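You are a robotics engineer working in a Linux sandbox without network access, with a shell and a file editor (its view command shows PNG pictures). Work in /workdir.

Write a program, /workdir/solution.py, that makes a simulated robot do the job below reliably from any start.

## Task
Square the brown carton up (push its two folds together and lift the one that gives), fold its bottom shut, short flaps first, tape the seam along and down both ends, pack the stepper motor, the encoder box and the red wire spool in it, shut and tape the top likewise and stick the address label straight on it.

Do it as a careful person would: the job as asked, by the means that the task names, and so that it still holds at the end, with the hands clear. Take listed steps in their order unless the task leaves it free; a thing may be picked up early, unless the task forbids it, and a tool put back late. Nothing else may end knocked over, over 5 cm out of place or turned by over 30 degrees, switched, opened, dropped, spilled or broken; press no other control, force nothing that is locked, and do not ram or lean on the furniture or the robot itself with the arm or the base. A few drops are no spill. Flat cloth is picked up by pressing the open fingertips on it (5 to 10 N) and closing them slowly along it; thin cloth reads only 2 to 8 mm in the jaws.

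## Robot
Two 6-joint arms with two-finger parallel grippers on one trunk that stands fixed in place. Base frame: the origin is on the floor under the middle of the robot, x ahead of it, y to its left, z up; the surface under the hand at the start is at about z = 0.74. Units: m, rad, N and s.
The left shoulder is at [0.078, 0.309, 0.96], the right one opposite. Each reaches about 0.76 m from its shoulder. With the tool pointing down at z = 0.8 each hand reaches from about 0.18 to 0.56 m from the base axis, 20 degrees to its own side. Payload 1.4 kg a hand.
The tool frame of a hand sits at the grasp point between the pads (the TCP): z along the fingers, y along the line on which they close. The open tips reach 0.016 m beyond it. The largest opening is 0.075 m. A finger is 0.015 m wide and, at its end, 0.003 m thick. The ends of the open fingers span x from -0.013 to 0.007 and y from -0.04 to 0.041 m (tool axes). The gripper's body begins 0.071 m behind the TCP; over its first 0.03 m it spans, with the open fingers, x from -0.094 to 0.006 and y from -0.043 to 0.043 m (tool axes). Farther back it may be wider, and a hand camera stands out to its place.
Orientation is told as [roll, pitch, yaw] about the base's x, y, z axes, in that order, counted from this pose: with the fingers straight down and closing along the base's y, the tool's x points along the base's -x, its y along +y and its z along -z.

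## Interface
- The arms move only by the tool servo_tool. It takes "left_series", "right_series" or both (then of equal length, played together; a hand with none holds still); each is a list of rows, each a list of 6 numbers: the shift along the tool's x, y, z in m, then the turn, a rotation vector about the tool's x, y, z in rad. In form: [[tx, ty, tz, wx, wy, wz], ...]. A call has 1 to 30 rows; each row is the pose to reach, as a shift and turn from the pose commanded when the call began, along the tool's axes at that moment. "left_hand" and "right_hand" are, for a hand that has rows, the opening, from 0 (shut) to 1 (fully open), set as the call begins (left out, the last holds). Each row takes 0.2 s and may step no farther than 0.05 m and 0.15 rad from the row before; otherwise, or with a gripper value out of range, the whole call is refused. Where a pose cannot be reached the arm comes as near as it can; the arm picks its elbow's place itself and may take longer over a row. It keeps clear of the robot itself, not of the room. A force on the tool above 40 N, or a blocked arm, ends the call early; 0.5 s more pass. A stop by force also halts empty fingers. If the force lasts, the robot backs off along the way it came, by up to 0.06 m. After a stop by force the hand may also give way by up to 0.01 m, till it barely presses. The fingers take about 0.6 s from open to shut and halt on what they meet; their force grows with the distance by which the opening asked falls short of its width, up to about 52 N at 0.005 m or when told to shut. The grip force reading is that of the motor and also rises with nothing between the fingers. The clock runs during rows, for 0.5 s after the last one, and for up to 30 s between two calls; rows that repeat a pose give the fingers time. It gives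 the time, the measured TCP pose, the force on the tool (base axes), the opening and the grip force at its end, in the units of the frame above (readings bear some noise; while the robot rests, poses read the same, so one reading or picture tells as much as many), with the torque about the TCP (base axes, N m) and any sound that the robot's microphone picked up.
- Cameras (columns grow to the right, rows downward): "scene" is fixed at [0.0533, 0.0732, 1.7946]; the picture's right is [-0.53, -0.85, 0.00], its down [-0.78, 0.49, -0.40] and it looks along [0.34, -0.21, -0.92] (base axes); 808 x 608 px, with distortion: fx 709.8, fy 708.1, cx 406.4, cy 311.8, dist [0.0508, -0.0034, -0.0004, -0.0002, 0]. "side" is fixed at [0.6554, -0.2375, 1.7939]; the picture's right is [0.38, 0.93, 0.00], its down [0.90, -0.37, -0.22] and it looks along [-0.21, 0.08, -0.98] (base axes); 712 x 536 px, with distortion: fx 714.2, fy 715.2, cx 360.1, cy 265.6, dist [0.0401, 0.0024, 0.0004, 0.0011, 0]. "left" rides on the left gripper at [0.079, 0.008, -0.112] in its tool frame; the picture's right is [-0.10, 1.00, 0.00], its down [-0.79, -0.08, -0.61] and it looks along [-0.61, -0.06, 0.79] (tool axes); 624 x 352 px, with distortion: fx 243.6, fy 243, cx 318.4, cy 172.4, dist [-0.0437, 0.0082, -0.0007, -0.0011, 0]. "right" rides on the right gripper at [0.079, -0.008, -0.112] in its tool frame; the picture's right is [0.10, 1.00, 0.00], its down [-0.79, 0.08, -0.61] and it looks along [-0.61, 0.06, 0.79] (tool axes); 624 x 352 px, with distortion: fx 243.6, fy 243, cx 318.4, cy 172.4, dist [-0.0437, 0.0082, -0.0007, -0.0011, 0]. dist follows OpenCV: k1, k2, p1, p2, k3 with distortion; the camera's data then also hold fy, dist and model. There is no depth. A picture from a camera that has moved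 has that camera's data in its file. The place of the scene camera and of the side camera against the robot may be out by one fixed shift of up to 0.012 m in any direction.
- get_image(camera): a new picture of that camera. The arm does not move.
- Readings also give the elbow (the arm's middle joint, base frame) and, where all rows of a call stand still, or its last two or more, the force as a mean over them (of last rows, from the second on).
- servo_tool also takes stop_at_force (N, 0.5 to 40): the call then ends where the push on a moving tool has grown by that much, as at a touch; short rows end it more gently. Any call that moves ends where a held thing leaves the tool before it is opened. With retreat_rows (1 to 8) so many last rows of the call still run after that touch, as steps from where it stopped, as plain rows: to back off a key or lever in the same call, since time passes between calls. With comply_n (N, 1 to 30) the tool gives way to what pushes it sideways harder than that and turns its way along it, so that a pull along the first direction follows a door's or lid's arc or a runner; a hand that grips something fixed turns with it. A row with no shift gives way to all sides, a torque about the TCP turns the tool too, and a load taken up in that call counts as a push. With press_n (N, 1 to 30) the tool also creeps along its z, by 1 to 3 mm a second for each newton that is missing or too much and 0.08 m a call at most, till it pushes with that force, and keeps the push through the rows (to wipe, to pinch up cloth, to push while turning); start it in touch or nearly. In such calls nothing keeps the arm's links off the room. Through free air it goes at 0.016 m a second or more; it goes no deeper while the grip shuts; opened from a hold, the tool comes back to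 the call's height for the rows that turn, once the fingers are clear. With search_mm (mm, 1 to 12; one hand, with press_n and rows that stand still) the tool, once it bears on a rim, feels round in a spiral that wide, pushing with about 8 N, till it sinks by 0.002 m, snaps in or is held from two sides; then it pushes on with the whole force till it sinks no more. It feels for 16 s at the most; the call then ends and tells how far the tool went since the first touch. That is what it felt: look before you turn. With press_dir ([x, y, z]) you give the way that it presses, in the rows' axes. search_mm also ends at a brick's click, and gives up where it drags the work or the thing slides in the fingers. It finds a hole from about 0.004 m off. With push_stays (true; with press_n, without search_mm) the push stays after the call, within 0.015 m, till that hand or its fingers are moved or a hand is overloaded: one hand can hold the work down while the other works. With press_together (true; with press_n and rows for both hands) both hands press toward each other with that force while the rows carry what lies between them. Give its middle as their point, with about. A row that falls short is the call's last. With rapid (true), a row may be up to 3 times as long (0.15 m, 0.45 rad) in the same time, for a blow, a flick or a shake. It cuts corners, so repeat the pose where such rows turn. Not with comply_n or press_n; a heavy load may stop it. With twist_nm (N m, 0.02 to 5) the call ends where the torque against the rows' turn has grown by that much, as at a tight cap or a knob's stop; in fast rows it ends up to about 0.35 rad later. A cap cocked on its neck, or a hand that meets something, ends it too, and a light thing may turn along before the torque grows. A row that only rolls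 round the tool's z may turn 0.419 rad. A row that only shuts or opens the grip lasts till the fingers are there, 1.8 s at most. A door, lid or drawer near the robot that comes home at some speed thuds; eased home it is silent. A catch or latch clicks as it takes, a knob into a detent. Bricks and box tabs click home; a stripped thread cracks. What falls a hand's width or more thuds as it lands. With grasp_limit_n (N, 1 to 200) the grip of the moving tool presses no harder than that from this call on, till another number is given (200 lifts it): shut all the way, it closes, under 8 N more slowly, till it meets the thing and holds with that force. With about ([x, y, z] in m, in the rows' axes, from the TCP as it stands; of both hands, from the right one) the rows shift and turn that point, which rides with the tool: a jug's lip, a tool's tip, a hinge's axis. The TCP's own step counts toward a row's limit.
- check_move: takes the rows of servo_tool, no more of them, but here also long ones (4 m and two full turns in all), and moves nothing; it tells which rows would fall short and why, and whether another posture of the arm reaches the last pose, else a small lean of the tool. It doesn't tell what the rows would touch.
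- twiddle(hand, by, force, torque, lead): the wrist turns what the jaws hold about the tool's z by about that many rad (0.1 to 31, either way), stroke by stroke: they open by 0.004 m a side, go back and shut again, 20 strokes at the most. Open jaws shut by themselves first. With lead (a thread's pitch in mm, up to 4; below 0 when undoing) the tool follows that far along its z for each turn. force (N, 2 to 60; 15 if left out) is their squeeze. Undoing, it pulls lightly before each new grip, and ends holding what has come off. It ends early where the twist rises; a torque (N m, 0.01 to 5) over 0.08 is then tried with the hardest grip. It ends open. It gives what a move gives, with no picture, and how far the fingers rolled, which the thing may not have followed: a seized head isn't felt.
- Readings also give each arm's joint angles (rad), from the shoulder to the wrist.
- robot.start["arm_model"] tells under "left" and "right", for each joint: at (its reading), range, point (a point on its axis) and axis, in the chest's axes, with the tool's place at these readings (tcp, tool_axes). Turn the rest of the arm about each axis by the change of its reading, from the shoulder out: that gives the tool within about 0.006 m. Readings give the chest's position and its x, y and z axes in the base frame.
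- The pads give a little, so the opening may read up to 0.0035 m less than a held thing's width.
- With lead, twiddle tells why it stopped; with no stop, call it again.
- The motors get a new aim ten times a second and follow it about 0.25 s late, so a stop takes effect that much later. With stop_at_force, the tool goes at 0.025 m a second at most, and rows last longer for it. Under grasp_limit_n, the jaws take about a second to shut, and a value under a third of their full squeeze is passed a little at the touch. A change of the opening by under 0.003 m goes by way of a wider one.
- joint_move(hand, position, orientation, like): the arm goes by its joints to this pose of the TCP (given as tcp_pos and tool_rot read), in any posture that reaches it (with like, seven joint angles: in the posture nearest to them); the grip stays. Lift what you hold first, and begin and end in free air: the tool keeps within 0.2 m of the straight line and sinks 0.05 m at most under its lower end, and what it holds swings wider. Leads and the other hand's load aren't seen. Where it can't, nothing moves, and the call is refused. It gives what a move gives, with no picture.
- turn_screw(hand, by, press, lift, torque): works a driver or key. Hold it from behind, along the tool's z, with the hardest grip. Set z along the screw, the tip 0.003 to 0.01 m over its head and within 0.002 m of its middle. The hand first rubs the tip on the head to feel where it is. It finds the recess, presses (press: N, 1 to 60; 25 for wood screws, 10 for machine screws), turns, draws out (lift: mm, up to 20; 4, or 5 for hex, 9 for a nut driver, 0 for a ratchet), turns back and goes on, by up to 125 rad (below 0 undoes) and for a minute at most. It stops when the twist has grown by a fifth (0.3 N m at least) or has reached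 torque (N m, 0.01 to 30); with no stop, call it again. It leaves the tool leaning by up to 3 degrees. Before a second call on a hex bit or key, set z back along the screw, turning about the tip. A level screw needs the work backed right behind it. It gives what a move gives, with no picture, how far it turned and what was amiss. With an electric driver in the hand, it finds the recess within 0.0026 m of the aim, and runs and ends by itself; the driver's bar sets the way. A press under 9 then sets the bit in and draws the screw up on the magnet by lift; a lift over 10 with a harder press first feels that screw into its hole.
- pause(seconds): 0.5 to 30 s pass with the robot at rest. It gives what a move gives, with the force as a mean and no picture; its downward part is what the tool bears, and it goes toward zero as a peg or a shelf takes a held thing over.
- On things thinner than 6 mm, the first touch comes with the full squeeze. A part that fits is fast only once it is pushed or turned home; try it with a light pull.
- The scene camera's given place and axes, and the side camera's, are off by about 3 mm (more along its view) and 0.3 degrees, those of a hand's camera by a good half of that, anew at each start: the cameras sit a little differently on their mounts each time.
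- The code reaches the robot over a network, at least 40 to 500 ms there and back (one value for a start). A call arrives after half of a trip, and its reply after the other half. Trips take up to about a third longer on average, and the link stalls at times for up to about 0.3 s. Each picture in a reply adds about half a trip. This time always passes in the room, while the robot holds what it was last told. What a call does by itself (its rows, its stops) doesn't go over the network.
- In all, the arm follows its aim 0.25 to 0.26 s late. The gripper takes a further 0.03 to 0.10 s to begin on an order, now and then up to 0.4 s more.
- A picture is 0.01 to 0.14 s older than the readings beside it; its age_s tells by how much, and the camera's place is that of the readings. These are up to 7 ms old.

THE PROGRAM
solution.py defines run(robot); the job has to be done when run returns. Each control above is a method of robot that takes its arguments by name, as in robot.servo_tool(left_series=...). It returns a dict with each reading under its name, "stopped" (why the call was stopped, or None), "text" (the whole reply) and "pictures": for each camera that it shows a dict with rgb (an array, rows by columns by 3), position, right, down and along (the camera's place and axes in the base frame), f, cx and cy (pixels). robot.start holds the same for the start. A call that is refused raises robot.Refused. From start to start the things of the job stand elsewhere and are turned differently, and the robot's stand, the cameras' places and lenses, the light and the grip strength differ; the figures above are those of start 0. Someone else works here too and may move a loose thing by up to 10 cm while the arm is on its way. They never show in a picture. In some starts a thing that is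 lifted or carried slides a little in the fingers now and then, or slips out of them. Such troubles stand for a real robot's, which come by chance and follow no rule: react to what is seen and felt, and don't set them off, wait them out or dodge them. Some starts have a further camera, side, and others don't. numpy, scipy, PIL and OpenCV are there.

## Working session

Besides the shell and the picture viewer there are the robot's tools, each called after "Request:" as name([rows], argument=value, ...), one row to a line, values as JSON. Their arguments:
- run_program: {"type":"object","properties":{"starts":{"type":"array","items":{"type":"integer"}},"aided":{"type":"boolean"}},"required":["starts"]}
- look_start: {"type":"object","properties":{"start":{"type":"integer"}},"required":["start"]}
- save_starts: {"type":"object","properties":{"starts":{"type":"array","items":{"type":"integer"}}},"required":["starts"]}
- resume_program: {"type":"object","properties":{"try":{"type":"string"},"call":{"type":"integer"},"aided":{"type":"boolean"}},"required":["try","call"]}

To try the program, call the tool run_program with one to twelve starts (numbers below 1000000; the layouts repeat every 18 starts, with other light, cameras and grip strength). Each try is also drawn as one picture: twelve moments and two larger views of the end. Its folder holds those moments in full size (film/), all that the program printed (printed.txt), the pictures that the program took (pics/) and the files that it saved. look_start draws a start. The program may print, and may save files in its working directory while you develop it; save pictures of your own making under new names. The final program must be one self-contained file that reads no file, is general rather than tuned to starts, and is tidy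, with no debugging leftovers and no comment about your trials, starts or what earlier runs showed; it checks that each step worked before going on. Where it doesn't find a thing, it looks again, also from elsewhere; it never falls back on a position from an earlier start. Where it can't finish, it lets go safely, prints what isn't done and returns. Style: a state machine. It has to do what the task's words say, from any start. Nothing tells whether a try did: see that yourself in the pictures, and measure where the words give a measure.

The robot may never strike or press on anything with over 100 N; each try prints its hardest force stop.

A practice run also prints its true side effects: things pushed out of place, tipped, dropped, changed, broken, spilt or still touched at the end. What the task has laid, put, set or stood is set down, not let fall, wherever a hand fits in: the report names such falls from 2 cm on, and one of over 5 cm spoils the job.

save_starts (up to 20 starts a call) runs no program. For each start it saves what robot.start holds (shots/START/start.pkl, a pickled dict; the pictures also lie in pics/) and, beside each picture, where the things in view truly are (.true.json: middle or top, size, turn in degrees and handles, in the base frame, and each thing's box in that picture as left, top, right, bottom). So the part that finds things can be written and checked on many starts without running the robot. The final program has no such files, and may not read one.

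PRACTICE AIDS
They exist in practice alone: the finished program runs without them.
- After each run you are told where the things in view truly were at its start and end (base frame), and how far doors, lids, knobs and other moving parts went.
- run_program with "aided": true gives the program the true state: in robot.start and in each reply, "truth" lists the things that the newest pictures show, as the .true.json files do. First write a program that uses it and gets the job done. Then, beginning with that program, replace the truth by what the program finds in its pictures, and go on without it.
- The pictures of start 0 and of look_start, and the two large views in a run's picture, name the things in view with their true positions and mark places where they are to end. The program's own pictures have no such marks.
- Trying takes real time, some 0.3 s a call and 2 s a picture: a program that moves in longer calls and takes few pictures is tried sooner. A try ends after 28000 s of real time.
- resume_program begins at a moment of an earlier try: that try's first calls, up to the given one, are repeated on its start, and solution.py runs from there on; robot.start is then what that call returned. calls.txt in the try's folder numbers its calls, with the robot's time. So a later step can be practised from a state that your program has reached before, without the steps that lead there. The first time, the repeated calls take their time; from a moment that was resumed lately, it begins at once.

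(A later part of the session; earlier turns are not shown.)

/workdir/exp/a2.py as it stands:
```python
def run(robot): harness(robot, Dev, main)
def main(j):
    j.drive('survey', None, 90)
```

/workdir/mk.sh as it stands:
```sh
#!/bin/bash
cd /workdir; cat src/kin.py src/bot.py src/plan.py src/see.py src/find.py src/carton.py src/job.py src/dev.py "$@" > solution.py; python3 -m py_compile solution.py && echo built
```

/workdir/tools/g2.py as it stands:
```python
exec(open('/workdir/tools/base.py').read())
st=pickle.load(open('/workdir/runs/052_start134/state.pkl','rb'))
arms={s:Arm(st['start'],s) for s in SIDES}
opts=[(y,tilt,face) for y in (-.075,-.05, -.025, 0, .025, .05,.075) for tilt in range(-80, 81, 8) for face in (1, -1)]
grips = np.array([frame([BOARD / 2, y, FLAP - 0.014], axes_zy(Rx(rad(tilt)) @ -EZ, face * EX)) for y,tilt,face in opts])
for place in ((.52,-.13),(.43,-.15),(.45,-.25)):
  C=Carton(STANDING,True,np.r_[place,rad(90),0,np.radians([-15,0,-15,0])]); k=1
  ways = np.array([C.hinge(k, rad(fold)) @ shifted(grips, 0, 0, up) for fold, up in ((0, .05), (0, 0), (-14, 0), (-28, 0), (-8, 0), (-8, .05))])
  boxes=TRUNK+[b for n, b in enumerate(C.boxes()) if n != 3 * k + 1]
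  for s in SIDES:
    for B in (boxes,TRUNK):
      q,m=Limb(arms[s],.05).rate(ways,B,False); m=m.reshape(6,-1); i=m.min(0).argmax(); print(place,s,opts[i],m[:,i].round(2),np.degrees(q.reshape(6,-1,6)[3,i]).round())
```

Request:
run_program(starts=[12,13,14,15,17], aided=true)

```text
start 12: the program ran to its end; ended at 157 s after 92 calls; force stops 0; side effects: spares gun is still touched; picture: runs/059_start12/film.png
truly, at the start (base frame, m): brown carton middle [0.402, -0.271, 0.742], turned -92.0 degrees; stepper motor middle [0.625, -0.117, 0.77], turned -54.0 degrees; brown carton inside top [0.363, -0.27, 0.823], turned -92.0 degrees; encoder box middle [0.34, 0.026, 0.762], turned -14.0 degrees; red wire spool middle [0.429, -0.054, 0.759], turned 79.0 degrees; address label middle [0.569, 0.0, 0.815], turned -69.0 degrees; brown carton left bottom flap middle [0.321, -0.238, 0.748], turned to 0.0 degrees (shut 90.0, open 0.0); brown carton front bottom flap middle [0.316, -0.268, 0.742], turned to 0.0 degrees (shut 90.0, open 0.0); brown carton left wall middle [0.403, -0.241, 0.748], turned to 2.0 degrees (shut 90.0, open 0.0); brown carton back bottom flap middle [0.311, -0.428, 0.751], turned to 0.0 degrees (shut 90.0, open 0.0); brown carton back wall middle [0.397, -0.431, 0.751], turned to 178.0 degrees (shut 90.0, open 0.0); brown carton left top flap middle [0.486, -0.243, 0.748], turned to 0.0 degrees (shut 90.0, open 0.0); brown carton front top flap middle [0.489, -0.274, 0.742], turned to 0.0 degrees (shut 90.0, open 0.0); brown carton back top flap middle [0.483, -0.433, 0.751], turned to 0.0 degrees (shut 90.0, open 0.0)
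truly, at the end (base frame, m): brown carton middle [0.356, -0.115, 0.746], turned -76.0 degrees; stepper motor middle [0.625, -0.117, 0.77], turned -54.0 degrees; brown carton inside top [0.318, -0.127, 0.827], turned -76.0 degrees; encoder box middle [0.338, 0.032, 0.762], turned -8.0 degrees; red wire spool middle [0.407, 0.034, 0.759], turned 77.0 degrees; address label middle [0.569, 0.0, 0.815], turned -69.0 degrees; red tape gun middle [0.522, -0.446, 0.838], turned 63.0 degrees; brown carton back wall middle [0.394, -0.27, 0.749], turned to 178.0 degrees (shut 90.0, open 0.0); brown carton back top flap middle [0.478, -0.25, 0.749], turned to 0.4 degrees (shut 90.0, open 0.0); brown carton back bottom flap middle [0.31, -0.291, 0.749], turned to 0.0 degrees (shut 90.0, open 0.0); carton leaflet middle [0.817, -0.298, 0.873], turned -88.0 degrees
truly, parts that move: brown carton left bottom flap turns from 90 (shut) to 0 (open) degrees: 0 at the start, 0 to 0 on the way, 0 at the end; brown carton front bottom flap turns from 90 (shut) to 0 (open) degrees: 0 at the start, 0 to 0 on the way, 0 at the end; brown carton left wall turns from 90 (shut) to 0 (open) degrees: 2 at the start, 2 to 2 on the way, 2 at the end; brown carton back bottom flap turns from 90 (shut) to 0 (open) degrees: 0 at the start, 0 to 0 on the way, 0 at the end; brown carton back wall turns from 90 (shut) to 0 (open) degrees: 178 at the start, 178 to 178 on the way, 178 at the end; brown carton left top flap turns from 90 (shut) to 0 (open) degrees: 0 at the start, 0 to 0 on the way, 0 at the end; brown carton front top flap turns from 90 (shut) to 0 (open) degrees: 0 at the start, 0 to 0 on the way, 0 at the end; brown carton back top flap turns from 90 (shut) to 0 (open) degrees: 0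 at the start, 0 to 0.4 on the way, 0.4 at the end
0 1 False [0.539, -0.646, 0.772] 12.0 3
FAILED

start 13: the program ran to its end; ended at 283 s after 144 calls; force stops 0; side effects: none; picture: runs/059_start13/film.png
truly, at the start (base frame, m): brown carton middle [0.411, -0.183, 0.742], turned -87.0 degrees; stepper motor middle [0.516, 0.013, 0.77], turned -65.0 degrees; brown carton inside top [0.371, -0.185, 0.823], turned -87.0 degrees; encoder box middle [0.559, 0.105, 0.762], turned 74.0 degrees; red wire spool middle [0.399, 0.015, 0.759], turned -20.0 degrees; address label middle [0.663, -0.031, 0.815], turned -88.0 degrees; brown carton left bottom flap middle [0.327, -0.158, 0.748], turned to 0.0 degrees (shut 90.0, open 0.0); brown carton front bottom flap middle [0.325, -0.188, 0.742], turned to 0.0 degrees (shut 90.0, open 0.0); brown carton left wall middle [0.409, -0.153, 0.748], turned to 2.0 degrees (shut 90.0, open 0.0); brown carton back bottom flap middle [0.334, -0.348, 0.751], turned to 0.0 degrees (shut 90.0, open 0.0); brown carton left top flap middle [0.491, -0.148, 0.748], turned to 0.0 degrees (shut 90.0, open 0.0); brown carton back wall middle [0.421, -0.342, 0.751], turned to 178.0 degrees (shut 90.0, open 0.0); brown carton right bottom flap middle [0.34, -0.377, 0.745], turned to -0.0 degrees (shut 90.0, open 0.0); brown carton front top flap middle [0.497, -0.178, 0.742], turned to 0.0 degrees (shut 90.0, open 0.0); brown carton right wall middle [0.422, -0.373, 0.745], turned to 2.0 degrees (shut 90.0, open 0.0); brown carton back top flap middle [0.507, -0.337, 0.751], turned to 0.0 degrees (shut 90.0, open 0.0)
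truly, at the end (base frame, m): brown carton middle [0.364, -0.139, 0.742], turned -64.0 degrees; stepper motor middle [0.516, 0.013, 0.77], turned -65.0 degrees; brown carton inside top [0.328, -0.157, 0.823], turned -64.0 degrees; encoder box middle [0.559, 0.105, 0.762], turned 74.0 degrees; red wire spool middle [0.393, 0.023, 0.759], turned -27.0 degrees; address label middle [0.663, -0.031, 0.815], turned -88.0 degrees; brown carton right bottom flap middle [0.373, -0.346, 0.745], turned to -0.0 degrees (shut 90.0, open 0.0); brown carton back bottom flap middle [0.357, -0.321, 0.751], turned to 0.0 degrees (shut 90.0, open 0.0); brown carton right wall middle [0.448, -0.31, 0.745], turned to 2.0 degrees (shut 90.0, open 0.0); brown carton back wall middle [0.434, -0.283, 0.751], turned to 178.0 degrees (shut 90.0, open 0.0); brown carton front bottom flap middle [0.286, -0.177, 0.742], turned to 0.1 degrees (shut 90.0, open 0.0); brown carton right top flap middle [0.521, -0.274, 0.745], turned to -0.0 degrees (shut 90.0, open 0.0); brown carton left bottom flap middle [0.277, -0.149, 0.748], turned to 0.0 degrees (shut 90.0, open 0.0); brown carton back top flap middle [0.512, -0.245, 0.751], turned to 0.0 degrees (shut 90.0, open 0.0)
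truly, parts that move: brown carton left bottom flap turns from 90 (shut) to 0 (open) degrees: 0 at the start, 0 to 0 on the way, 0 at the end; brown carton front bottom flap turns from 90 (shut) to 0 (open) degrees: 0 at the start, 0 to 0.1 on the way, 0.1 at the end; brown carton left wall turns from 90 (shut) to 0 (open) degrees: 2 at the start, 2 to 2 on the way, 2 at the end; brown carton back bottom flap turns from 90 (shut) to 0 (open) degrees: 0 at the start, 0 to 0 on the way, 0 at the end; brown carton left top flap turns from 90 (shut) to 0 (open) degrees: 0 at the start, 0 to 0 on the way, 0 at the end; brown carton back wall turns from 90 (shut) to 0 (open) degrees: 178 at the start, 178 to 178 on the way, 178 at the end; brown carton right bottom flap turns from 90 (shut) to 0 (open) degrees: -0 at the start, -0 to -0 on the way, -0 at the end; brown carton front top flap turns from 90 (shut) to 0 (open) degrees: 0 at the start, 0 to 0 on the way, 0 at the end
0 13 True [0.742, -0.503, 0.826] 119.0 59

start 14: the program ran to its end; ended at 271 s after 145 calls; force stops 0; side effects: none; picture: runs/059_start14/film.png
truly, at the start (base frame, m): brown carton middle [0.404, -0.212, 0.742], turned -76.0 degrees; stepper motor middle [0.295, -0.048, 0.77], turned -112.0 degrees; brown carton inside top [0.366, -0.222, 0.823], turned -76.0 degrees; encoder box middle [0.304, 0.111, 0.762], turned -91.0 degrees; red wire spool middle [0.437, 0.042, 0.759], turned 90.0 degrees; address label middle [0.542, 0.061, 0.815], turned -74.0 degrees; brown carton left bottom flap middle [0.317, -0.203, 0.748], turned to 0.0 degrees (shut 90.0, open 0.0); brown carton front bottom flap middle [0.321, -0.233, 0.742], turned to 0.0 degrees (shut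 90.0, open 0.0); brown carton left wall middle [0.397, -0.183, 0.748], turned to 2.0 degrees (shut 90.0, open 0.0); brown carton left top flap middle [0.477, -0.163, 0.748], turned to 0.0 degrees (shut 90.0, open 0.0); brown carton back bottom flap middle [0.359, -0.388, 0.751], turned to 0.0 degrees (shut 90.0, open 0.0); brown carton front top flap middle [0.488, -0.192, 0.742], turned to 0.0 degrees (shut 90.0, open 0.0); brown carton back wall middle [0.443, -0.368, 0.751], turned to 178.0 degrees (shut 90.0, open 0.0); brown carton right bottom flap middle [0.37, -0.417, 0.745], turned to -0.0 degrees (shut 90.0, open 0.0); brown carton right wall middle [0.45, -0.397, 0.745], turned to 2.0 degrees (shut 90.0, open 0.0); brown carton back top flap middle [0.527, -0.347, 0.751], turned to 0.0 degrees (shut 90.0, open 0.0)
truly, at the end (base frame, m): brown carton middle [0.404, -0.208, 0.742], turned -77.0 degrees; stepper motor middle [0.295, -0.048, 0.77], turned -112.0 degrees; brown carton inside top [0.366, -0.218, 0.823], turned -77.0 degrees; encoder box middle [0.304, 0.111, 0.762], turned -91.0 degrees; red wire spool middle [0.437, 0.042, 0.759], turned 90.0 degrees; address label middle [0.542, 0.061, 0.815], turned -74.0 degrees; brown carton right bottom flap middle [0.368, -0.412, 0.745], turned to -0.0 degrees (shut 90.0, open 0.0); brown carton back bottom flap middle [0.357, -0.384, 0.751], turned to 0.0 degrees (shut 90.0, open 0.0); brown carton right wall middle [0.448, -0.393, 0.745], turned to 2.0 degrees (shut 90.0, open 0.0); brown carton back wall middle [0.441, -0.364, 0.751], turned to 178.0 degrees (shut 90.0, open 0.0); brown carton front bottom flap middle [0.32, -0.228, 0.742], turned to 0.0 degrees (shut 90.0, open 0.0); red tape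 gun middle [0.592, -0.547, 0.767], turned -173.0 degrees; brown carton right top flap middle [0.528, -0.374, 0.745], turned to -0.0 degrees (shut 90.0, open 0.0); brown carton back top flap middle [0.525, -0.344, 0.751], turned to 0.0 degrees (shut 90.0, open 0.0); brown carton left bottom flap middle [0.317, -0.198, 0.748], turned to 0.0 degrees (shut 90.0, open 0.0); brown carton left wall middle [0.397, -0.179, 0.748], turned to 2.0 degrees (shut 90.0, open 0.0)
truly, parts that move: brown carton left bottom flap turns from 90 (shut) to 0 (open) degrees: 0 at the start, 0 to 0 on the way, 0 at the end; brown carton front bottom flap turns from 90 (shut) to 0 (open) degrees: 0 at the start, 0 to 0 on the way, 0 at the end; brown carton left wall turns from 90 (shut) to 0 (open) degrees: 2 at the start, 2 to 2 on the way, 2 at the end; brown carton left top flap turns from 90 (shut) to 0 (open) degrees: 0 at the start, 0 to 0 on the way, 0 at the end; brown carton back bottom flap turns from 90 (shut) to 0 (open) degrees: 0 at the start, 0 to 0 on the way, 0 at the end; brown carton front top flap turns from 90 (shut) to 0 (open) degrees: 0 at the start, 0 to 0 on the way, 0 at the end; brown carton back wall turns from 90 (shut) to 0 (open) degrees: 178 at the start, 178 to 178 on the way, 178 at the end; brown carton right bottom flap turns from 90 (shut) to 0 (open) degrees: -0 at the start, -0 to -0 on the way, -0 at the end
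0 12 True [0.592, -0.547, 0.767] -173.0 176

start 15: the program ran to its end; ended at 326 s after 158 calls; force stops 0; side effects: none; picture: runs/059_start15/film.png
truly, at the start (base frame, m): brown carton middle [0.423, -0.207, 0.742], turned -78.0 degrees; stepper motor middle [0.668, -0.087, 0.77], turned 89.0 degrees; brown carton inside top [0.384, -0.215, 0.823], turned -78.0 degrees; encoder box middle [0.528, -0.014, 0.762], turned -158.0 degrees; red wire spool middle [0.417, 0.067, 0.759], turned -119.0 degrees; address label middle [0.631, 0.049, 0.815], turned -76.0 degrees; brown carton left bottom flap middle [0.336, -0.194, 0.748], turned to 0.0 degrees (shut 90.0, open 0.0); brown carton front bottom flap middle [0.339, -0.224, 0.742], turned to 0.0 degrees (shut 90.0, open 0.0); brown carton left wall middle [0.417, -0.177, 0.748], turned to 2.0 degrees (shut 90.0, open 0.0); brown carton back bottom flap middle [0.371, -0.381, 0.751], turned to 0.0 degrees (shut 90.0, open 0.0); brown carton left top flap middle [0.498, -0.16, 0.748], turned to 0.0 degrees (shut 90.0, open 0.0); brown carton back wall middle [0.456, -0.363, 0.751], turned to 178.0 degrees (shut 90.0, open 0.0); brown carton front top flap middle [0.508, -0.189, 0.742], turned to 0.0 degrees (shut 90.0, open 0.0); brown carton right bottom flap middle [0.381, -0.409, 0.745], turned to -0.0 degrees (shut 90.0, open 0.0); brown carton right wall middle [0.462, -0.393, 0.745], turned to 2.0 degrees (shut 90.0, open 0.0); brown carton back top flap middle [0.54, -0.345, 0.751], turned to 0.0 degrees (shut 90.0, open 0.0)
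truly, at the end (base frame, m): brown carton middle [0.368, -0.147, 0.742], turned -60.0 degrees; stepper motor middle [0.668, -0.087, 0.77], turned 89.0 degrees; brown carton inside top [0.333, -0.167, 0.823], turned -60.0 degrees; encoder box middle [0.528, -0.014, 0.762], turned -158.0 degrees; red wire spool middle [0.417, 0.067, 0.759], turned -119.0 degrees; address label middle [0.631, 0.049, 0.815], turned -76.0 degrees; red tape gun middle [0.796, -0.586, 0.769], turned 149.0 degrees; brown carton right wall middle [0.464, -0.311, 0.745], turned to 2.0 degrees (shut 90.0, open 0.0); brown carton right bottom flap middle [0.392, -0.353, 0.745], turned to 0.3 degrees (shut 90.0, open 0.0); brown carton right top flap middle [0.535, -0.27, 0.745], turned to 0.2 degrees (shut 90.0, open 0.0); brown carton back wall middle [0.448, -0.285, 0.751], turned to 178.0 degrees (shut 90.0, open 0.0); carton leaflet middle [0.881, -0.32, 0.873], turned -90.0 degrees; brown carton back bottom flap middle [0.374, -0.329, 0.751], turned to 0.0 degrees (shut 90.0, open 0.0); brown carton back top flap middle [0.523, -0.242, 0.751], turned to 0.1 degrees (shut 90.0, open 0.0)
truly, parts that move: brown carton left bottom flap turns from 90 (shut) to 0 (open) degrees: 0 at the start, 0 to 0.1 on the way, 0.1 at the end; brown carton front bottom flap turns from 90 (shut) to 0 (open) degrees: 0 at the start, 0 to 0.1 on the way, 0.1 at the end; brown carton left wall turns from 90 (shut) to 0 (open) degrees: 2 at the start, 2 to 2 on the way, 2 at the end; brown carton back bottom flap turns from 90 (shut) to 0 (open) degrees: 0 at the start, 0 to 0 on the way, 0 at the end; brown carton left top flap turns from 90 (shut) to 0 (open) degrees: 0 at the start, 0 to 0.2 on the way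, 0.2 at the end; brown carton back wall turns from 90 (shut) to 0 (open) degrees: 178 at the start, 178 to 178 on the way, 178 at the end; brown carton front top flap turns from 90 (shut) to 0 (open) degrees: 0 at the start, 0 to 0.1 on the way, 0.1 at the end; brown carton right bottom flap turns from 90 (shut) to 0 (open) degrees: -0 at the start, -0 to 0.3 on the way, 0.3 at the end
0 3 False [0.55, -0.624, 0.769] 11.0 0
1 13 True [0.796, -0.586, 0.769] 149.0 0

start 17: the program ran to its end; ended at 268 s after 150 calls; force stops 0; side effects: spares gun is still touched; picture: runs/059_start17/film.png
truly, at the start (base frame, m): brown carton middle [0.433, -0.271, 0.742], turned -92.0 degrees; stepper motor middle [0.468, -0.033, 0.77], turned 161.0 degrees; brown carton inside top [0.393, -0.269, 0.823], turned -92.0 degrees; encoder box middle [0.378, -0.033, 0.762], turned 1.0 degrees; red wire spool middle [0.334, -0.102, 0.759], turned -93.0 degrees; address label middle [0.565, 0.02, 0.815], turned -101.0 degrees; brown carton left bottom flap middle [0.352, -0.238, 0.748], turned to 0.0 degrees (shut 90.0, open 0.0); brown carton front bottom flap middle [0.347, -0.268, 0.742], turned to 0.0 degrees (shut 90.0, open 0.0); brown carton left wall middle [0.434, -0.241, 0.748], turned to 2.0 degrees (shut 90.0, open 0.0); brown carton back bottom flap middle [0.341, -0.428, 0.751], turned to 0.0 degrees (shut 90.0, open 0.0); brown carton right bottom flap middle [0.344, -0.458, 0.745], turned to -0.0 degrees (shut 90.0, open 0.0); brown carton back wall middle [0.427, -0.431, 0.751], turned to 178.0 degrees (shut 90.0, open 0.0); brown carton left top flap middle [0.516, -0.244, 0.748], turned to 0.0 degrees (shut 90.0, open 0.0); brown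 carton front top flap middle [0.519, -0.274, 0.742], turned to 0.0 degrees (shut 90.0, open 0.0); brown carton right wall middle [0.426, -0.461, 0.745], turned to 2.0 degrees (shut 90.0, open 0.0); brown carton back top flap middle [0.514, -0.434, 0.751], turned to 0.0 degrees (shut 90.0, open 0.0)
truly, at the end (base frame, m): brown carton middle [0.422, -0.134, 0.742], turned -96.0 degrees; stepper motor middle [0.475, -0.008, 0.77], turned 175.0 degrees; brown carton inside top [0.382, -0.13, 0.823], turned -96.0 degrees; encoder box middle [0.386, 0.004, 0.762], turned -2.0 degrees; red wire spool middle [0.319, 0.012, 0.759], turned -102.0 degrees; address label middle [0.565, 0.02, 0.815], turned -101.0 degrees; red tape gun middle [0.429, -0.651, 0.811], turned 16.0 degrees; brown carton right wall middle [0.401, -0.323, 0.745], turned to 2.0 degrees (shut 90.0, open 0.0); brown carton right top flap middle [0.483, -0.332, 0.745], turned to -0.0 degrees (shut 90.0, open 0.0); clamp knob middle [0.43, -1.055, 0.75], turned -90.0 degrees; brown carton right bottom flap middle [0.319, -0.314, 0.745], turned to -0.0 degrees (shut 90.0, open 0.0); brown carton back wall middle [0.404, -0.293, 0.751], turned to 178.0 degrees (shut 90.0, open 0.0); brown carton back top flap middle [0.49, -0.303, 0.751], turned to 0.4 degrees (shut 90.0, open 0.0); brown carton back bottom flap middle [0.318, -0.284, 0.751], turned to 0.4 degrees (shut 90.0, open 0.0); carton leaflet middle [0.751, -0.449, 0.873], turned -96.0 degrees
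truly, parts that move: brown carton left bottom flap turns from 90 (shut) to 0 (open) degrees: 0 at the start, 0 to 0.1 on the way, 0.1 at the end; brown carton front bottom flap turns from 90 (shut) to 0 (open) degrees: 0 at the start, 0 to 0 on the way, 0 at the end; brown carton left wall turns from 90 (shut) to 0 (open) degrees: 2 at the start, 2 to 2 on the way, 2 at the end; brown carton back bottom flap turns from 90 (shut) to 0 (open) degrees: 0 at the start, 0 to 0.4 on the way, 0.4 at the end; brown carton right bottom flap turns from 90 (shut) to 0 (open) degrees: -0 at the start, -0 to 0.1 on the way, -0 at the end; brown carton back wall turns from 90 (shut) to 0 (open) degrees: 178 at the start, 178 to 178 on the way, 178 at the end; brown carton left top flap turns from 90 (shut) to 0 (open) degrees: 0 at the start, 0 to 0 on the way, 0 at the end; brown carton front top flap turns from 90 (shut) to 0 (open) degrees: 0 at the start, 0 to 0.3 on the way, -0 at the end
0 4 False [0.426, -0.661, 0.769] 11.0 0
1 3 False [0.437, -0.658, 0.769] 15.0 0
FAILED
```

```bash
cd /workdir; grep -v "^==" runs/059_start14/log.txt | cut -c1-260 | tail -60
```

```text
fla:1,0,0 tap:1,-1,0 lab:-2,0,0 enc:1,0,1 red:-1,0,0 ste:0,2,1
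#23 fit tape gun share 0.68 err 1,-2,0 
#23 gun () 1.000 2 |r 379,-577,890 lag 0,1,-1 F -8,4,-1 |C404,-212,742 y-76 t0 rw:2 
#29 gripped 0.022 0,-2,1 |r 395,-641,749 lag -1,0,-2 F -1,2,1 |=
drop 80 12 100 1.0
#34 RECOVER |C404,-208,742 y-77 t0 rw:2 
#43 fit tape gun share 0.26 err 0,5,-17 
fetch_gun: the tape gun is not to be made out
#43 RECOVER |r 403,-617,944 lag -1,-2,0 F -1,11,0 |=
#52 fit tape gun share 0.18 err -87,-7,-146 
fetch_gun: the tape gun is not to be made out
#52 RECOVER |=
#61 fit tape gun share 0.18 err -11,17,-14 
fetch_gun: the tape gun is not to be made out
#61 RECOVER |=
#70 fit tape gun share 0.28 err 4,14,-17 
fetch_gun: the tape gun is not to be made out
#70 RECOVER |=
#79 fit tape gun share 0.26 err 1,6,-17 
fetch_gun: the tape gun is not to be made out
#79 RECOVER |r 451,-645,946 lag -1,0,2 F 2,-11,-2 |=
#88 fit tape gun share 0.19 err 3,4,-18 
fetch_gun: the tape gun is not to be made out
#88 RECOVER |=
#97 fit tape gun share 0.17 err 2,4,-20 
fetch_gun: the tape gun is not to be made out
#97 RECOVER |=
#106 fit tape gun share 0.33 err -65,-18,-164 
fetch_gun: the tape gun is not to be made out
#106 RECOVER |=
#115 fit tape gun share 0.28 err 1,6,-18 
fetch_gun: the tape gun is not to be made out
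#115 RECOVER |r 413,-620,947 lag 0,-1,-1 F -2,9,-1 |=
#124 fit tape gun share 0.27 err 1,4,-18 
fetch_gun: the tape gun is not to be made out
#124 RECOVER |=
#133 fit tape gun share 0.34 err -66,-17,-164 
fetch_gun: the tape gun is not to be made out
#133 RECOVER |=
#142 fit tape gun share 0.26 err 1,6,-18 
fetch_gun: the tape gun is not to be made out
#142 RECOVER |r 413,-619,949 lag -1,-2,-3 F -1,7,0 |=
TOO MUCH TROUBLE
real 305 s, sim 271
```

```bash
cd /workdir; grep -n "def " src/job.py | cut -c1-120; cat exp/g2.py
```

```text
12:    def __init__(self, robot):
18:    def limb(self, side, opening=None):
22:    def boxes(self, but=()):
27:    def obstacles(self, side=None, but=()):
32:    def travel(self, side, goal, opening=None, but=(), speed=0.22):
43:    def park(self, *sides):
49:    def look(self, side, target, distances, slope=30, bearing=None):
63:    def shoot(self, camera):
66:    def overview(self, turn):
79:    def free_cells(self, margin, but=()):
86:    def locate(self, name, views):
99:    def accept(self, name, fit):
108:    def sight(self, name, sides, distances):
117:    def sight_item(self, name):
132:    def examine(self, guesses=None, sides=SIDES, folds=0.1):
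139:        def best(guesses):
157:    def flaps_may_be(self, *folds):
161:    def top_colours(self, T, xs, ys):
173:    def stance_seen(self):
183:    def seam_taped(self):
195:    def fallen_in(self):
205:    def trace(self, name, fit):
227:def grasps(name):
241:def place_of(T):
245:def load_of(name, grasp):
251:def gun_at(S, roller, lean):
257:def label_spot(carton, side):
262:def label_way(carton, side, grasp):
276:    def __init__(self, robot):
282:    def work(self, state='survey'):
286:    def step(self, state):
299:    def recover(self):
321:    def give_up(self, state):
332:    def survey(self):
337:    def flat_spot(self):
344:    def work_spot(self, yaw=90):
347:    def wanted_room(self):
358:    def spare_room(self, name):
361:    def make_room(self):
370:    def clear_away(self, name):
378:    def give_room(self, name):
380:        def apart(carton, but):
394:    def set_aside(self, name, least):
414:    def slots(self, name, carton):
427:    def endings(self, side, name, goals):
439:    def choose_grasp(self, side, name, place, endings, boxes, ways=None):
452:    def shift(self, name, goals, least=-1.0):
472:    def raised(self, side, T, height, middle=None):
479:    def find_from_above(self, side, name, T):
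492:    def take(self, side, name, T, grasp):
510:    def grip_squarely(self, side, name, twist):
524:    def put(self, side, goal, height=0.06, middle=None):
546:    def let_go(self, side, opening, height=0.06, middle=None):
551:    def align(self):
585:    def both_to(self, goals, openings):
587:        def room(side):
596:    def backstop(self, F, reach, tilt):
601:    def touch_table(self, poses):
611:    def raise_fold(self):
629:        def push(angle, force, lift=1.0):
634:        def span():
656:    def both(self, steps, speed, **options):
659:    def square_up(self):
672:        def corner(degrees, tilt, right=0.0, up=0.0):
680:        def press(degrees, push, down, right=0.0):
704:    def end_grasp(self, side, path, offset, spins):
718:    def carry(self, stance, place):
735:        def hold(k, off, force=0.0, shift=0.0):
753:    def bring(self, yaw):
763:    def stand_up(self):
781:    def on_short_flap(self, side, face, folds, tilts):
790:    def fold_short(self):
816:    def spread(self):
845:    def on_lid(self, x, y, z, force=0.0, tilt=46, turn=10):
850:    def fold_long(self):
862:        def pin(side, roll, opening, y, force=0.0, out=0.0, up=0.0):
868:        def pins(y=0.03, **where):
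894:    def fold_far(self):
919:    def turn(self):
926:    def at_gun(self, poses):
932:    def sight_gun(self):
939:    def take_gun(self):
948:    def tape(self):
955:        def aim(x, z, lean, fx=0, fz=0):
959:        def roll(free, *points, speed=0.05, rest=0):
1018:    def beside_seam(self, S, grasp):
1033:    def return_gun(self):
1037:    def fetch_gun(self):
1055:    def tip_gun(self, G):
1071:    def restore_gun(self, leeway):
1080:    def check_seam(self):
1093:    def lay_gun(self):
1097:    def flare(self):
1115:    def pack(self):
1139:    def label_grasp(self, carton):
1147:    def take_label(self):
1179:    def pinch(self):
1184:    def on_label(self, xs, boxes):
1192:    def pin_label(self, tips, x):
1200:    def stick_label(self):
1234:    def press_label(self):
1250:    def check_label(self):
1264:    def tidy(self):
1274:    def best(self, side, tip, Rs, opening=0.0):
def run(robot): harness(robot, Dev, main)
def main(j):
    b=j.bot; j.drive('survey','make_room'); j.park('left'); home=j.gun_home; j.TROUBLES=12
    j.carton=Carton(STANDING,True,np.r_[1.2,.3,0,0,[math.pi/2]*4])
    for k in range(3):
        b.tag='take'; j.take_gun(); grasp=b.holding['right'].grasp
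        lean=(55,95,80,70,100,60)[(START+k)%6]; roll=(0,0,12,-12,-8,8)[(START+k)%6]
        P=np.array([on_table(*(home[:2]+[dx,.09]),rad(h))@frame(R=Rx(rad(roll)))@gun_at(np.eye(4),V(0,0,.05),lean)@grasp for h in range(100+20*k,200,10) for dx in (.04,0,-.05)])
        m=j.limb('right').rate(P,j.obstacles('right'))[1]; i=np.argmax(np.minimum(m,.3)-.003*np.arange(len(m))); print('drop',lean,roll,100+10*(i//3),m[i])
        j.travel('right',P[i],speed=.16); b.grip({'right':OPEN},8,grasp_limit_n=200)
        b.move({'right':shifted(b.pose('right'),-.06*b.pose('right')[:3,2]+.05*EZ)},.1); b.grip({'right':0},5)
        j.places.pop(FLAT,None); j.recover(); j.visits.clear(); j.drive('fetch_gun','turn')
        t=b.robot.truth['red tape gun']; say(k,j.visits['fetch_gun'],j.gun_lost,t['centre'],t['yaw'],t['tilt'])
        if j.gun_lost: break
```

```bash
cd /workdir; for s in 12 13 15 17; do echo "--- $s"; grep -v "^==" runs/059_start$s/log.txt | cut -c1-170 | grep -v RECOVER | head -60; done; sed -n 1033,1096p src/job.py
```

```text
--- 12
fla:1,-3,0 tap:3,-4,0 lab:1,-4,0 enc:2,-1,0 red:2,-3,0 ste:1,-3,0
#23 fit tape gun share 0.60 err 6,-3,0 
#23 gun () 0.925 4 |r 431,-622,887 lag 1,-1,0 F -6,3,1 |C402,-271,742 y-92 t0 rw:2 
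#29 gripped 0.022 1,-2,0 |r 450,-692,748 lag -1,4,-3 F 1,-2,1 |=
drop 55 0 100 1.0
#37 gun () 0.860 2 |r 446,-471,1019 lag 12,-9,47 F 1,0,-5 |=
#41 put 0.022 11,-4,21 |r 449,-697,770 lag -17,7,-44 F -4,2,9 |C356,-115,746 y-76 t2 rw:2 
#46 put 0.022 14,-3,24 |r 464,-694,773 lag -13,8,-39 F -5,4,9 |=
#51 put 0.022 11,-4,23 |r 436,-700,772 lag -10,8,-37 F -3,1,8 |=
drawing back: the tape gun could not be set down
#54 gun () 0.860 2 |r 394,-687,828 lag 14,-7,30 F 0,0,-5 |=
#58 put 0.021 12,-5,21 |r 449,-698,770 lag -18,13,-48 F -4,1,9 |=
#63 put 0.021 12,-5,24 |r 461,-696,773 lag -12,9,-39 F -2,0,9 |=
#68 put 0.022 13,-4,23 |r 437,-700,772 lag -12,7,-36 F -3,1,8 |=
drawing back: the tape gun could not be set down
#71 gun () 0.860 2 |r 395,-686,828 lag 15,-8,31 F 1,-2,-5 |=
#75 put 0.022 13,-4,21 |r 450,-698,770 lag -19,13,-47 F -3,1,9 |=
#80 put 0.022 12,-5,23 |r 462,-696,772 lag -12,10,-40 F -3,-2,8 |=
#85 put 0.022 13,-4,24 |r 438,-700,773 lag -13,7,-38 F -1,-4,7 |=
drawing back: the tape gun could not be set down
#88 fit tape gun share 0.10 err -52,-117,-28 
#90 fit tape gun share 0.12 err -16,-108,-10 
#92 fit tape gun share 0.20 err 21,-200,7 
  File "solution.py", line 2024, in take_gun
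    self.sight_gun()
  File "solution.py", line 2017, in sight_gun
    if self.sight(GUN, ['right'], (0.27, 0.3)) > 0.04 and not was_lost:
  File "solution.py", line 1197, in sight
    raise Trouble('the %s is not to be seen' % name)
<run_path>.Trouble: the tape gun is not to be seen

real 189 s, sim 157
--- 13
fla:-2,-2,0 tap:-1,-3,1 lab:-3,0,0 enc:-4,0,2 red:-1,0,0 ste:-1,-1,-1
#23 fit tape gun share 0.64 err 0,-3,0 
#23 gun () 0.949 10 |r 468,-588,888 lag 2,-2,0 F -6,2,0 |C411,-183,742 y-87 t0 rw:2 
#29 gripped 0.022 2,-3,2 |r 496,-643,750 lag -3,3,-3 F 0,2,0 |=
drop 95 0 100 1.0
#43 fit tape gun share 0.51 err 0,-3,-1 
#43 tip (-59 29 -149) 1.000 570,-472,827 |r 431,-620,941 lag 0,-2,-2 F 0,4,1 |=
#52 fit tape gun share 0.52 err 2,0,2 
#52 tip (-40 45 -119) 1.000 651,-478,827 |=
#60 fit tape gun share 0.28 err 26,-27,11 
fetch_gun: the tape gun is not to be made out
#69 fit tape gun share 0.40 err -26,-18,-25 
#69 tip (0 59 -119) -0.706 714,-486,832 |=
fetch_gun: the hand has no room at the tape gun
#78 fit tape gun share 0.29 err -37,15,-106 
fetch_gun: the tape gun is not to be made out
#87 fit tape gun share 0.38 err -33,14,-105 
fetch_gun: the tape gun is not to be made out
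#96 fit tape gun share 0.22 err -43,18,-101 
fetch_gun: the tape gun is not to be made out
#105 fit tape gun share 0.38 err -37,3,-109 
fetch_gun: the tape gun is not to be made out
#114 fit tape gun share 0.32 err -33,14,-104 
fetch_gun: the tape gun is not to be made out
#123 fit tape gun share 0.24 err -42,17,-101 
fetch_gun: the tape gun is not to be made out
#132 fit tape gun share 0.36 err -37,3,-109 
fetch_gun: the tape gun is not to be made out
#141 fit tape gun share 0.33 err -34,14,-104 
fetch_gun: the tape gun is not to be made out
real 298 s, sim 283
--- 15
fla:-2,1,0 tap:-2,-2,1 lab:-3,2,0 enc:-3,-1,-1 red:248,-152,0 ste:47,191,-13
#23 fit tape gun share 0.63 err -2,-2,1 
#23 gun () 0.960 10 |r 466,-590,888 lag 2,0,0 F -9,2,-1 |C423,-207,742 y-78 t0 rw:2 
#29 gripped 0.022 1,-2,-1 |r 493,-642,747 lag -1,3,-3 F 1,-2,2 |=
drop 70 -12 100 1.0
#43 fit tape gun share 0.58 err 2,-1,2 
#45 fit tape gun share 0.88 err 3,2,1 
#45 take right tape gun (21 27 0) (11 27 0) 0.945 |r 487,-550,857 lag 3,-1,4 F -3,2,-2 |=
#51 gripped 0.022 1,0,1 |r 517,-553,750 lag -2,1,-4 F -1,0,1 |=
#56 put 0.022 13,-8,4 |r 495,-651,754 lag 4,4,-1 F -2,2,-1 |=
#64 fit tape gun share 0.58 err -2,-3,-1 
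#66 fit tape gun share 0.63 err -3,-2,0 
#66 gun () 0.678 10 |r 500,-639,876 lag 1,-2,-5 F -7,6,0 |=
#72 gripped 0.022 0,-2,1 |r 498,-655,749 lag 0,2,-4 F 1,-2,0 |=
drop 100 -8 100 0.40727410928983543
#86 fit tape gun share 0.60 err -2,-2,0 
#86 tip (-40 29 -119) 1.000 544,-502,827 |=
#94 fit tape gun share 0.53 err -1,1,0 
#94 tip (-59 59 -29) 0.718 627,-503,827 |=
#102 fit tape gun share 0.55 err 0,0,2 
#102 tip (-20 59 -89) 0.330 690,-543,827 |=
#110 fit tape gun share 0.69 err 1,-3,3 
#116 fit tape gun share 0.58 err 0,-6,-1 
#122 fit tape gun share 0.59 err 1,-4,2 
#128 fit tape gun share 0.56 err 0,-6,0 
#134 fit tape gun share 0.59 err 1,-5,0 
#140 fit tape gun share 0.60 err 1,-4,2 
#146 fit tape gun share 0.59 err 1,-6,0 
#152 fit tape gun share 0.59 err 1,-5,0 
#158 fit tape gun share 0.58 err 0,-4,2 
real 361 s, sim 325
--- 17
fla:2,-3,0 tap:6,-4,1 lab:0,-2,0 enc:1,0,0 red:2,-2,0 ste:2,-3,-7
#23 fit tape gun share 0.64 err 8,-2,1 
#23 gun () 1.000 0 |r 380,-627,889 lag 3,-2,0 F -3,3,-1 |C433,-271,742 y-92 t0 rw:2 
#29 gripped 0.021 1,-1,1 |r 403,-690,749 lag -1,2,-5 F -1,2,1 |=
drop 60 8 100 1.0
#44 fit tape gun share 0.58 err 6,-2,-1 
#44 take right tape gun (-37 11 89) (0 0 33) -0.542 |r 380,-616,946 lag 2,-1,-2 F 0,11,0 |=
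#50 gripped 0.022 6,0,9 |r 632,-375,757 lag -5,2,-9 F -1,0,1 |=
#55 put 0.022 -1,0,-7 |r 379,-639,749 lag 8,-2,2 F 0,1,0 |C428,-269,742 y-92 t0 rw:2 
#63 fit tape gun share 0.57 err 10,-1,-1 
#63 take right tape gun (-34 7 0) (11 7 0) 0.945 |=
#69 gripped 0.021 1,-1,1 |r 381,-637,748 lag 0,2,-3 F -2,2,0 |=
#74 put 0.021 10,-7,16 |r 395,-703,764 lag -3,10,-12 F -11,12,1 |=
#79 put 0.021 6,1,17 |r 404,-693,765 lag -7,9,-14 F -12,12,2 |=
#84 put 0.021 12,-9,15 |r 384,-708,763 lag 2,4,-6 F -10,12,0 |=
#92 fit tape gun share 0.53 err 8,-2,0 
#94 fit tape gun share 0.71 err 13,-1,0 
#94 gun () 1.000 0 |r 374,-644,899 lag 0,1,-3 F -1,0,2 |=
#100 gripped 0.022 0,-2,0 |r 389,-691,748 lag 1,4,-2 F 1,-1,1 |=
drop 55 0 100 1.0
#108 gun () 1.000 0 |=
#109 STOPPED in row 23 (right hand): the held thing left the tool; 
drawing back: a move ended early: stopped in row 23 (right hand): the held thing left the tool; the commanded pose is now the measured one
#120 fit tape gun share 0.44 err 5,-3,2 
#122 fit tape gun share 0.89 err 4,-3,2 
#122 take right tape gun (0 0 42) (0 0 168) 0.315 |r 367,-512,892 lag 2,-1,-1 F -7,4,-2 |C422,-134,746 y-96 t2 rw:2 
#128 gripped 0.022 5,-2,6 |r 458,-568,753 lag -3,3,1 F -2,2,-1 |C422,-134,743 y-96 t1 rw:2 
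#133 put 0.022 6,-1,0 |r 387,-697,752 lag 7,1,4 F -5,5,-1 |C422,-134,742 y-96 t0 rw:2 
#141 fit tape gun share 0.55 err 8,0,-1 
#143 fit tape gun share 0.93 err 11,-2,1 
#143 gun () 1.000 0 |r 368,-677,854 lag 4,2,3 F 0,-10,-2 |=
#149 gripped 0.022 3,1,1 |r 404,-691,749 lag 0,1,-2 F -1,2,1 |=
drop 95 0 100 -5.97637686613416
  File "solution.py", line 2448, in harness
    try: main(job)
  File "solution.py", line 2491, in main
    j.travel('right',P[i],speed=.16); b.grip({'right':OPEN},8,grasp_limit_n=200)
  File "solution.py", line 1119, in travel
    raise Trouble('a pose is out of reach')
<run_path>.Trouble: a pose is out of reach

real 303 s, sim 268
    def return_gun(self):
        self.lay_gun()
        return 'check_seam'

    def fetch_gun(self):
        """If the tape gun has slipped from the hand: finds it, tips it onto its side and brings it back to its place."""
        if not self.gun_lost or self.visits['fetch_gun'] > 12:
            return 'check_seam' if self.laid_whole else 'turn'
        target = on_table(*self.places[GUN], .04)[:3, 3]
        bearing = heading(target - self.bot.arm['right'].base) + rad(20) * (self.visits['fetch_gun'] % 3 - 1)
        views = [self.look('right', target, (.36, .4), 35, bearing + rad(turn)) for turn in (-70, 0, 70)]
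        fit, rest = find_gun(self.eyes, without(views, solids(self.carton.boxes())), cells_near(target, 0.3) & self.free_cells(0.0, [GUN]))
        self.trace(GUN, fit)
        self.places[GUN], self.rests[GUN] = fit.numbers, rest
        if fit.share < LIKELY:
            raise Trouble('the tape gun is not to be made out')
        if rest is GUN_RESTS[0]:
            self.gun_lost = self.restore_gun(rad(8))
        else:
            self.tip_gun(on_table(*fit.numbers) @ rest)
        return 'fetch_gun'

    def tip_gun(self, G):
        """Pushes the top of the roll over towards the gun's side plate; where there is no room for that, pushes its foot the other way."""
        spot, away = (G @ KINDS[GUN].parts[0][0])[:3, 3] + 0.033 * EZ, -G[:3, 2]
        if not self.free_cells(0.0, [GUN, CARTON])[cells_near(spot + 0.085 * away, 0.01)].all():
            spot, away = V(*spot[:2], TABLE + 0.018), -away
        tips = [spot + d * away + z * EZ for d, z in ((-.06, .06), (-.055, 0), (-.035, 0), (0, 0), (.06, 0), (.04, 0), (.03, .08))]
        Rs = orientations(range(-180, 180, 20), range(0, 61, 15), range(-180, 180, 30))
        limb, others, own = self.limb('right', 0), self.obstacles('right', [GUN]), boxes_of(GUN, self.places[GUN], self.rests[GUN])
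        marks = np.min([limb.rate(tip_at(tip, Rs), others + own[k > 2:])[1] for k, tip in enumerate(tips)], 0)
        R = Rs[np.argmax(np.minimum(marks, 0.7) - 0.2 * Rs[:, 2, 2])]
        self.note('tip', describe(R), marks.max(), spot)
        if marks.max() < -0.3:
            raise Trouble('the hand has no room at the tape gun')
        self.travel('right', tip_at(tips[0], R), 0.0)
        self.bot.move({'right': [tip_at(tip, R) for tip in tips[1:]]}, 0.05)

    def restore_gun(self, leeway):
        """Brings the tape gun to its place, turned as nearly as the hand can to how it lay; tells whether it had to."""
        off, turns = self.places[GUN] - self.gun_home, np.radians([0, 45, -45, 90, -90])
        if norm(off[:2]) < 0.034 and abs(wrap(off[2])) < leeway:
            return False
        goals = np.array([on_table(*self.gun_home + [0, 0, turn]) for turn in turns])
        self.shift(GUN, Goals(goals, np.where(turns == 0, 1, 0.1 - 0.05 * abs(turns)), self.obstacles(None, [GUN])))
        return True

    def check_seam(self):
        self.examine([self.carton.changed(folds=np.radians(folds)) for folds in (90, AJAR, (90, 90, 90, 52))])
        if not (self.laid_whole and self.seam_taped()):
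            if self.visits['tape'] < 5 or min(self.carton.numbers[5::2]) < rad(78):
                return 'turn'
            print('Not done: the tape may still have a gap.')
        self.carton = self.carton.changed(folds=math.pi / 2)
        self.visits.clear()
        if self.carton.sealed:
            return 'take_label'
        self.carton = Carton(UPENDED, True, np.r_[self.carton.numbers[:3], np.zeros(5)])
        return 'stand_up'

    def lay_gun(self):
        goals = [on_table(*self.gun_home + [-0.012, 0, rad(turn)]) for turn in sorted(range(-18, 19, 2), key=abs)]
        self.put('right', goals[self.at_gun([goal @ self.bot.holding['right'].grasp for goal in goals])])
```

```bash
cd /workdir; ./mk.sh exp/a2.py; (python3 tools/sim.py 11 > /tmp/sim11.txt 2>&1 &) ; (python3 tools/sim.py 17 > /tmp/sim17.txt 2>&1 &) ; sed -n 276,331p src/job.py
```

```text
built
    def __init__(self, robot):
        super().__init__(robot)
        self.visits = Counter()
        self.gun_home, self.gun_lost, self.laid_whole = None, False, False
        self.packed, self.doubts, self.label_side, self.empty_pinch = {}, [], 1, None

    def work(self, state='survey'):
        while state:
            state = self.step(state)

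    def step(self, state):
        """Runs one state and names the next; after trouble, that is the state from which to try again."""
        self.visits[state] += 1
        if self.visits[state] > MOST_VISITS.get(state, 8):
            self.give_up(state)
            return None
        try:
            return getattr(self, state)()
        except Trouble as why:
            print('%s: %s' % (state, why))
            self.recover()
            return AGAIN_FROM.get(state, state)

    def recover(self):
        """Draws the hands back, sets down what they still hold, and notes where a lost thing must have fallen."""
        bot, self.examined = self.bot, None
        for _ in range(3):
            try:
                lost = {side: held for side, held in bot.holding.items() if held.name in WIDTH and bot.opening(side) < 0.6 * WIDTH[held.name]}
                for side, (name, grasp) in lost.items():
                    self.places[name] = place_of(bot.pose(side) @ inv(grasp))
                    self.gun_lost |= name == GUN
                    del bot.holding[side]
                bot.move({s: [T, self.raised(s, shifted(T, -0.02 * T[:3, 2]), 0.05)] for s in SIDES for T in [bot.pose(s)]}, 0.12)
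                self.park(*(side for side in SIDES if side not in bot.holding))
                for side, (name, _) in list(bot.holding.items()):
                    if name == GUN:
                        self.lay_gun()
                    elif name in ITEMS:
                        self.put(side, on_table(*self.places[name]))
                self.park(*SIDES)
                return
            except Trouble as why:
                print('drawing back: %s' % why)

    def give_up(self, state):
        """Lets go of what the hands may still hold, low over a free spot of the table, and tells what is left undone."""
        self.recover()
        for side, (name, grasp) in list(self.bot.holding.items()):
            far = np.linalg.norm(MAP - self.bot.arm[side].base[:2] - [0.35, 0], axis=-1)
            spot = MAP.reshape(-1, 2)[(far + ~self.free_cells(0.07)).argmin()]
            with suppress(Trouble):
                self.travel(side, (on_table(*spot, math.pi, -0.035) if name == LABEL else on_table(*spot, 0, 0.005)) @ grasp)
                self.let_go(side, OPEN)
        print('Not done: the step "%s", and all that follows it.' % state.replace('_', ' '))
```

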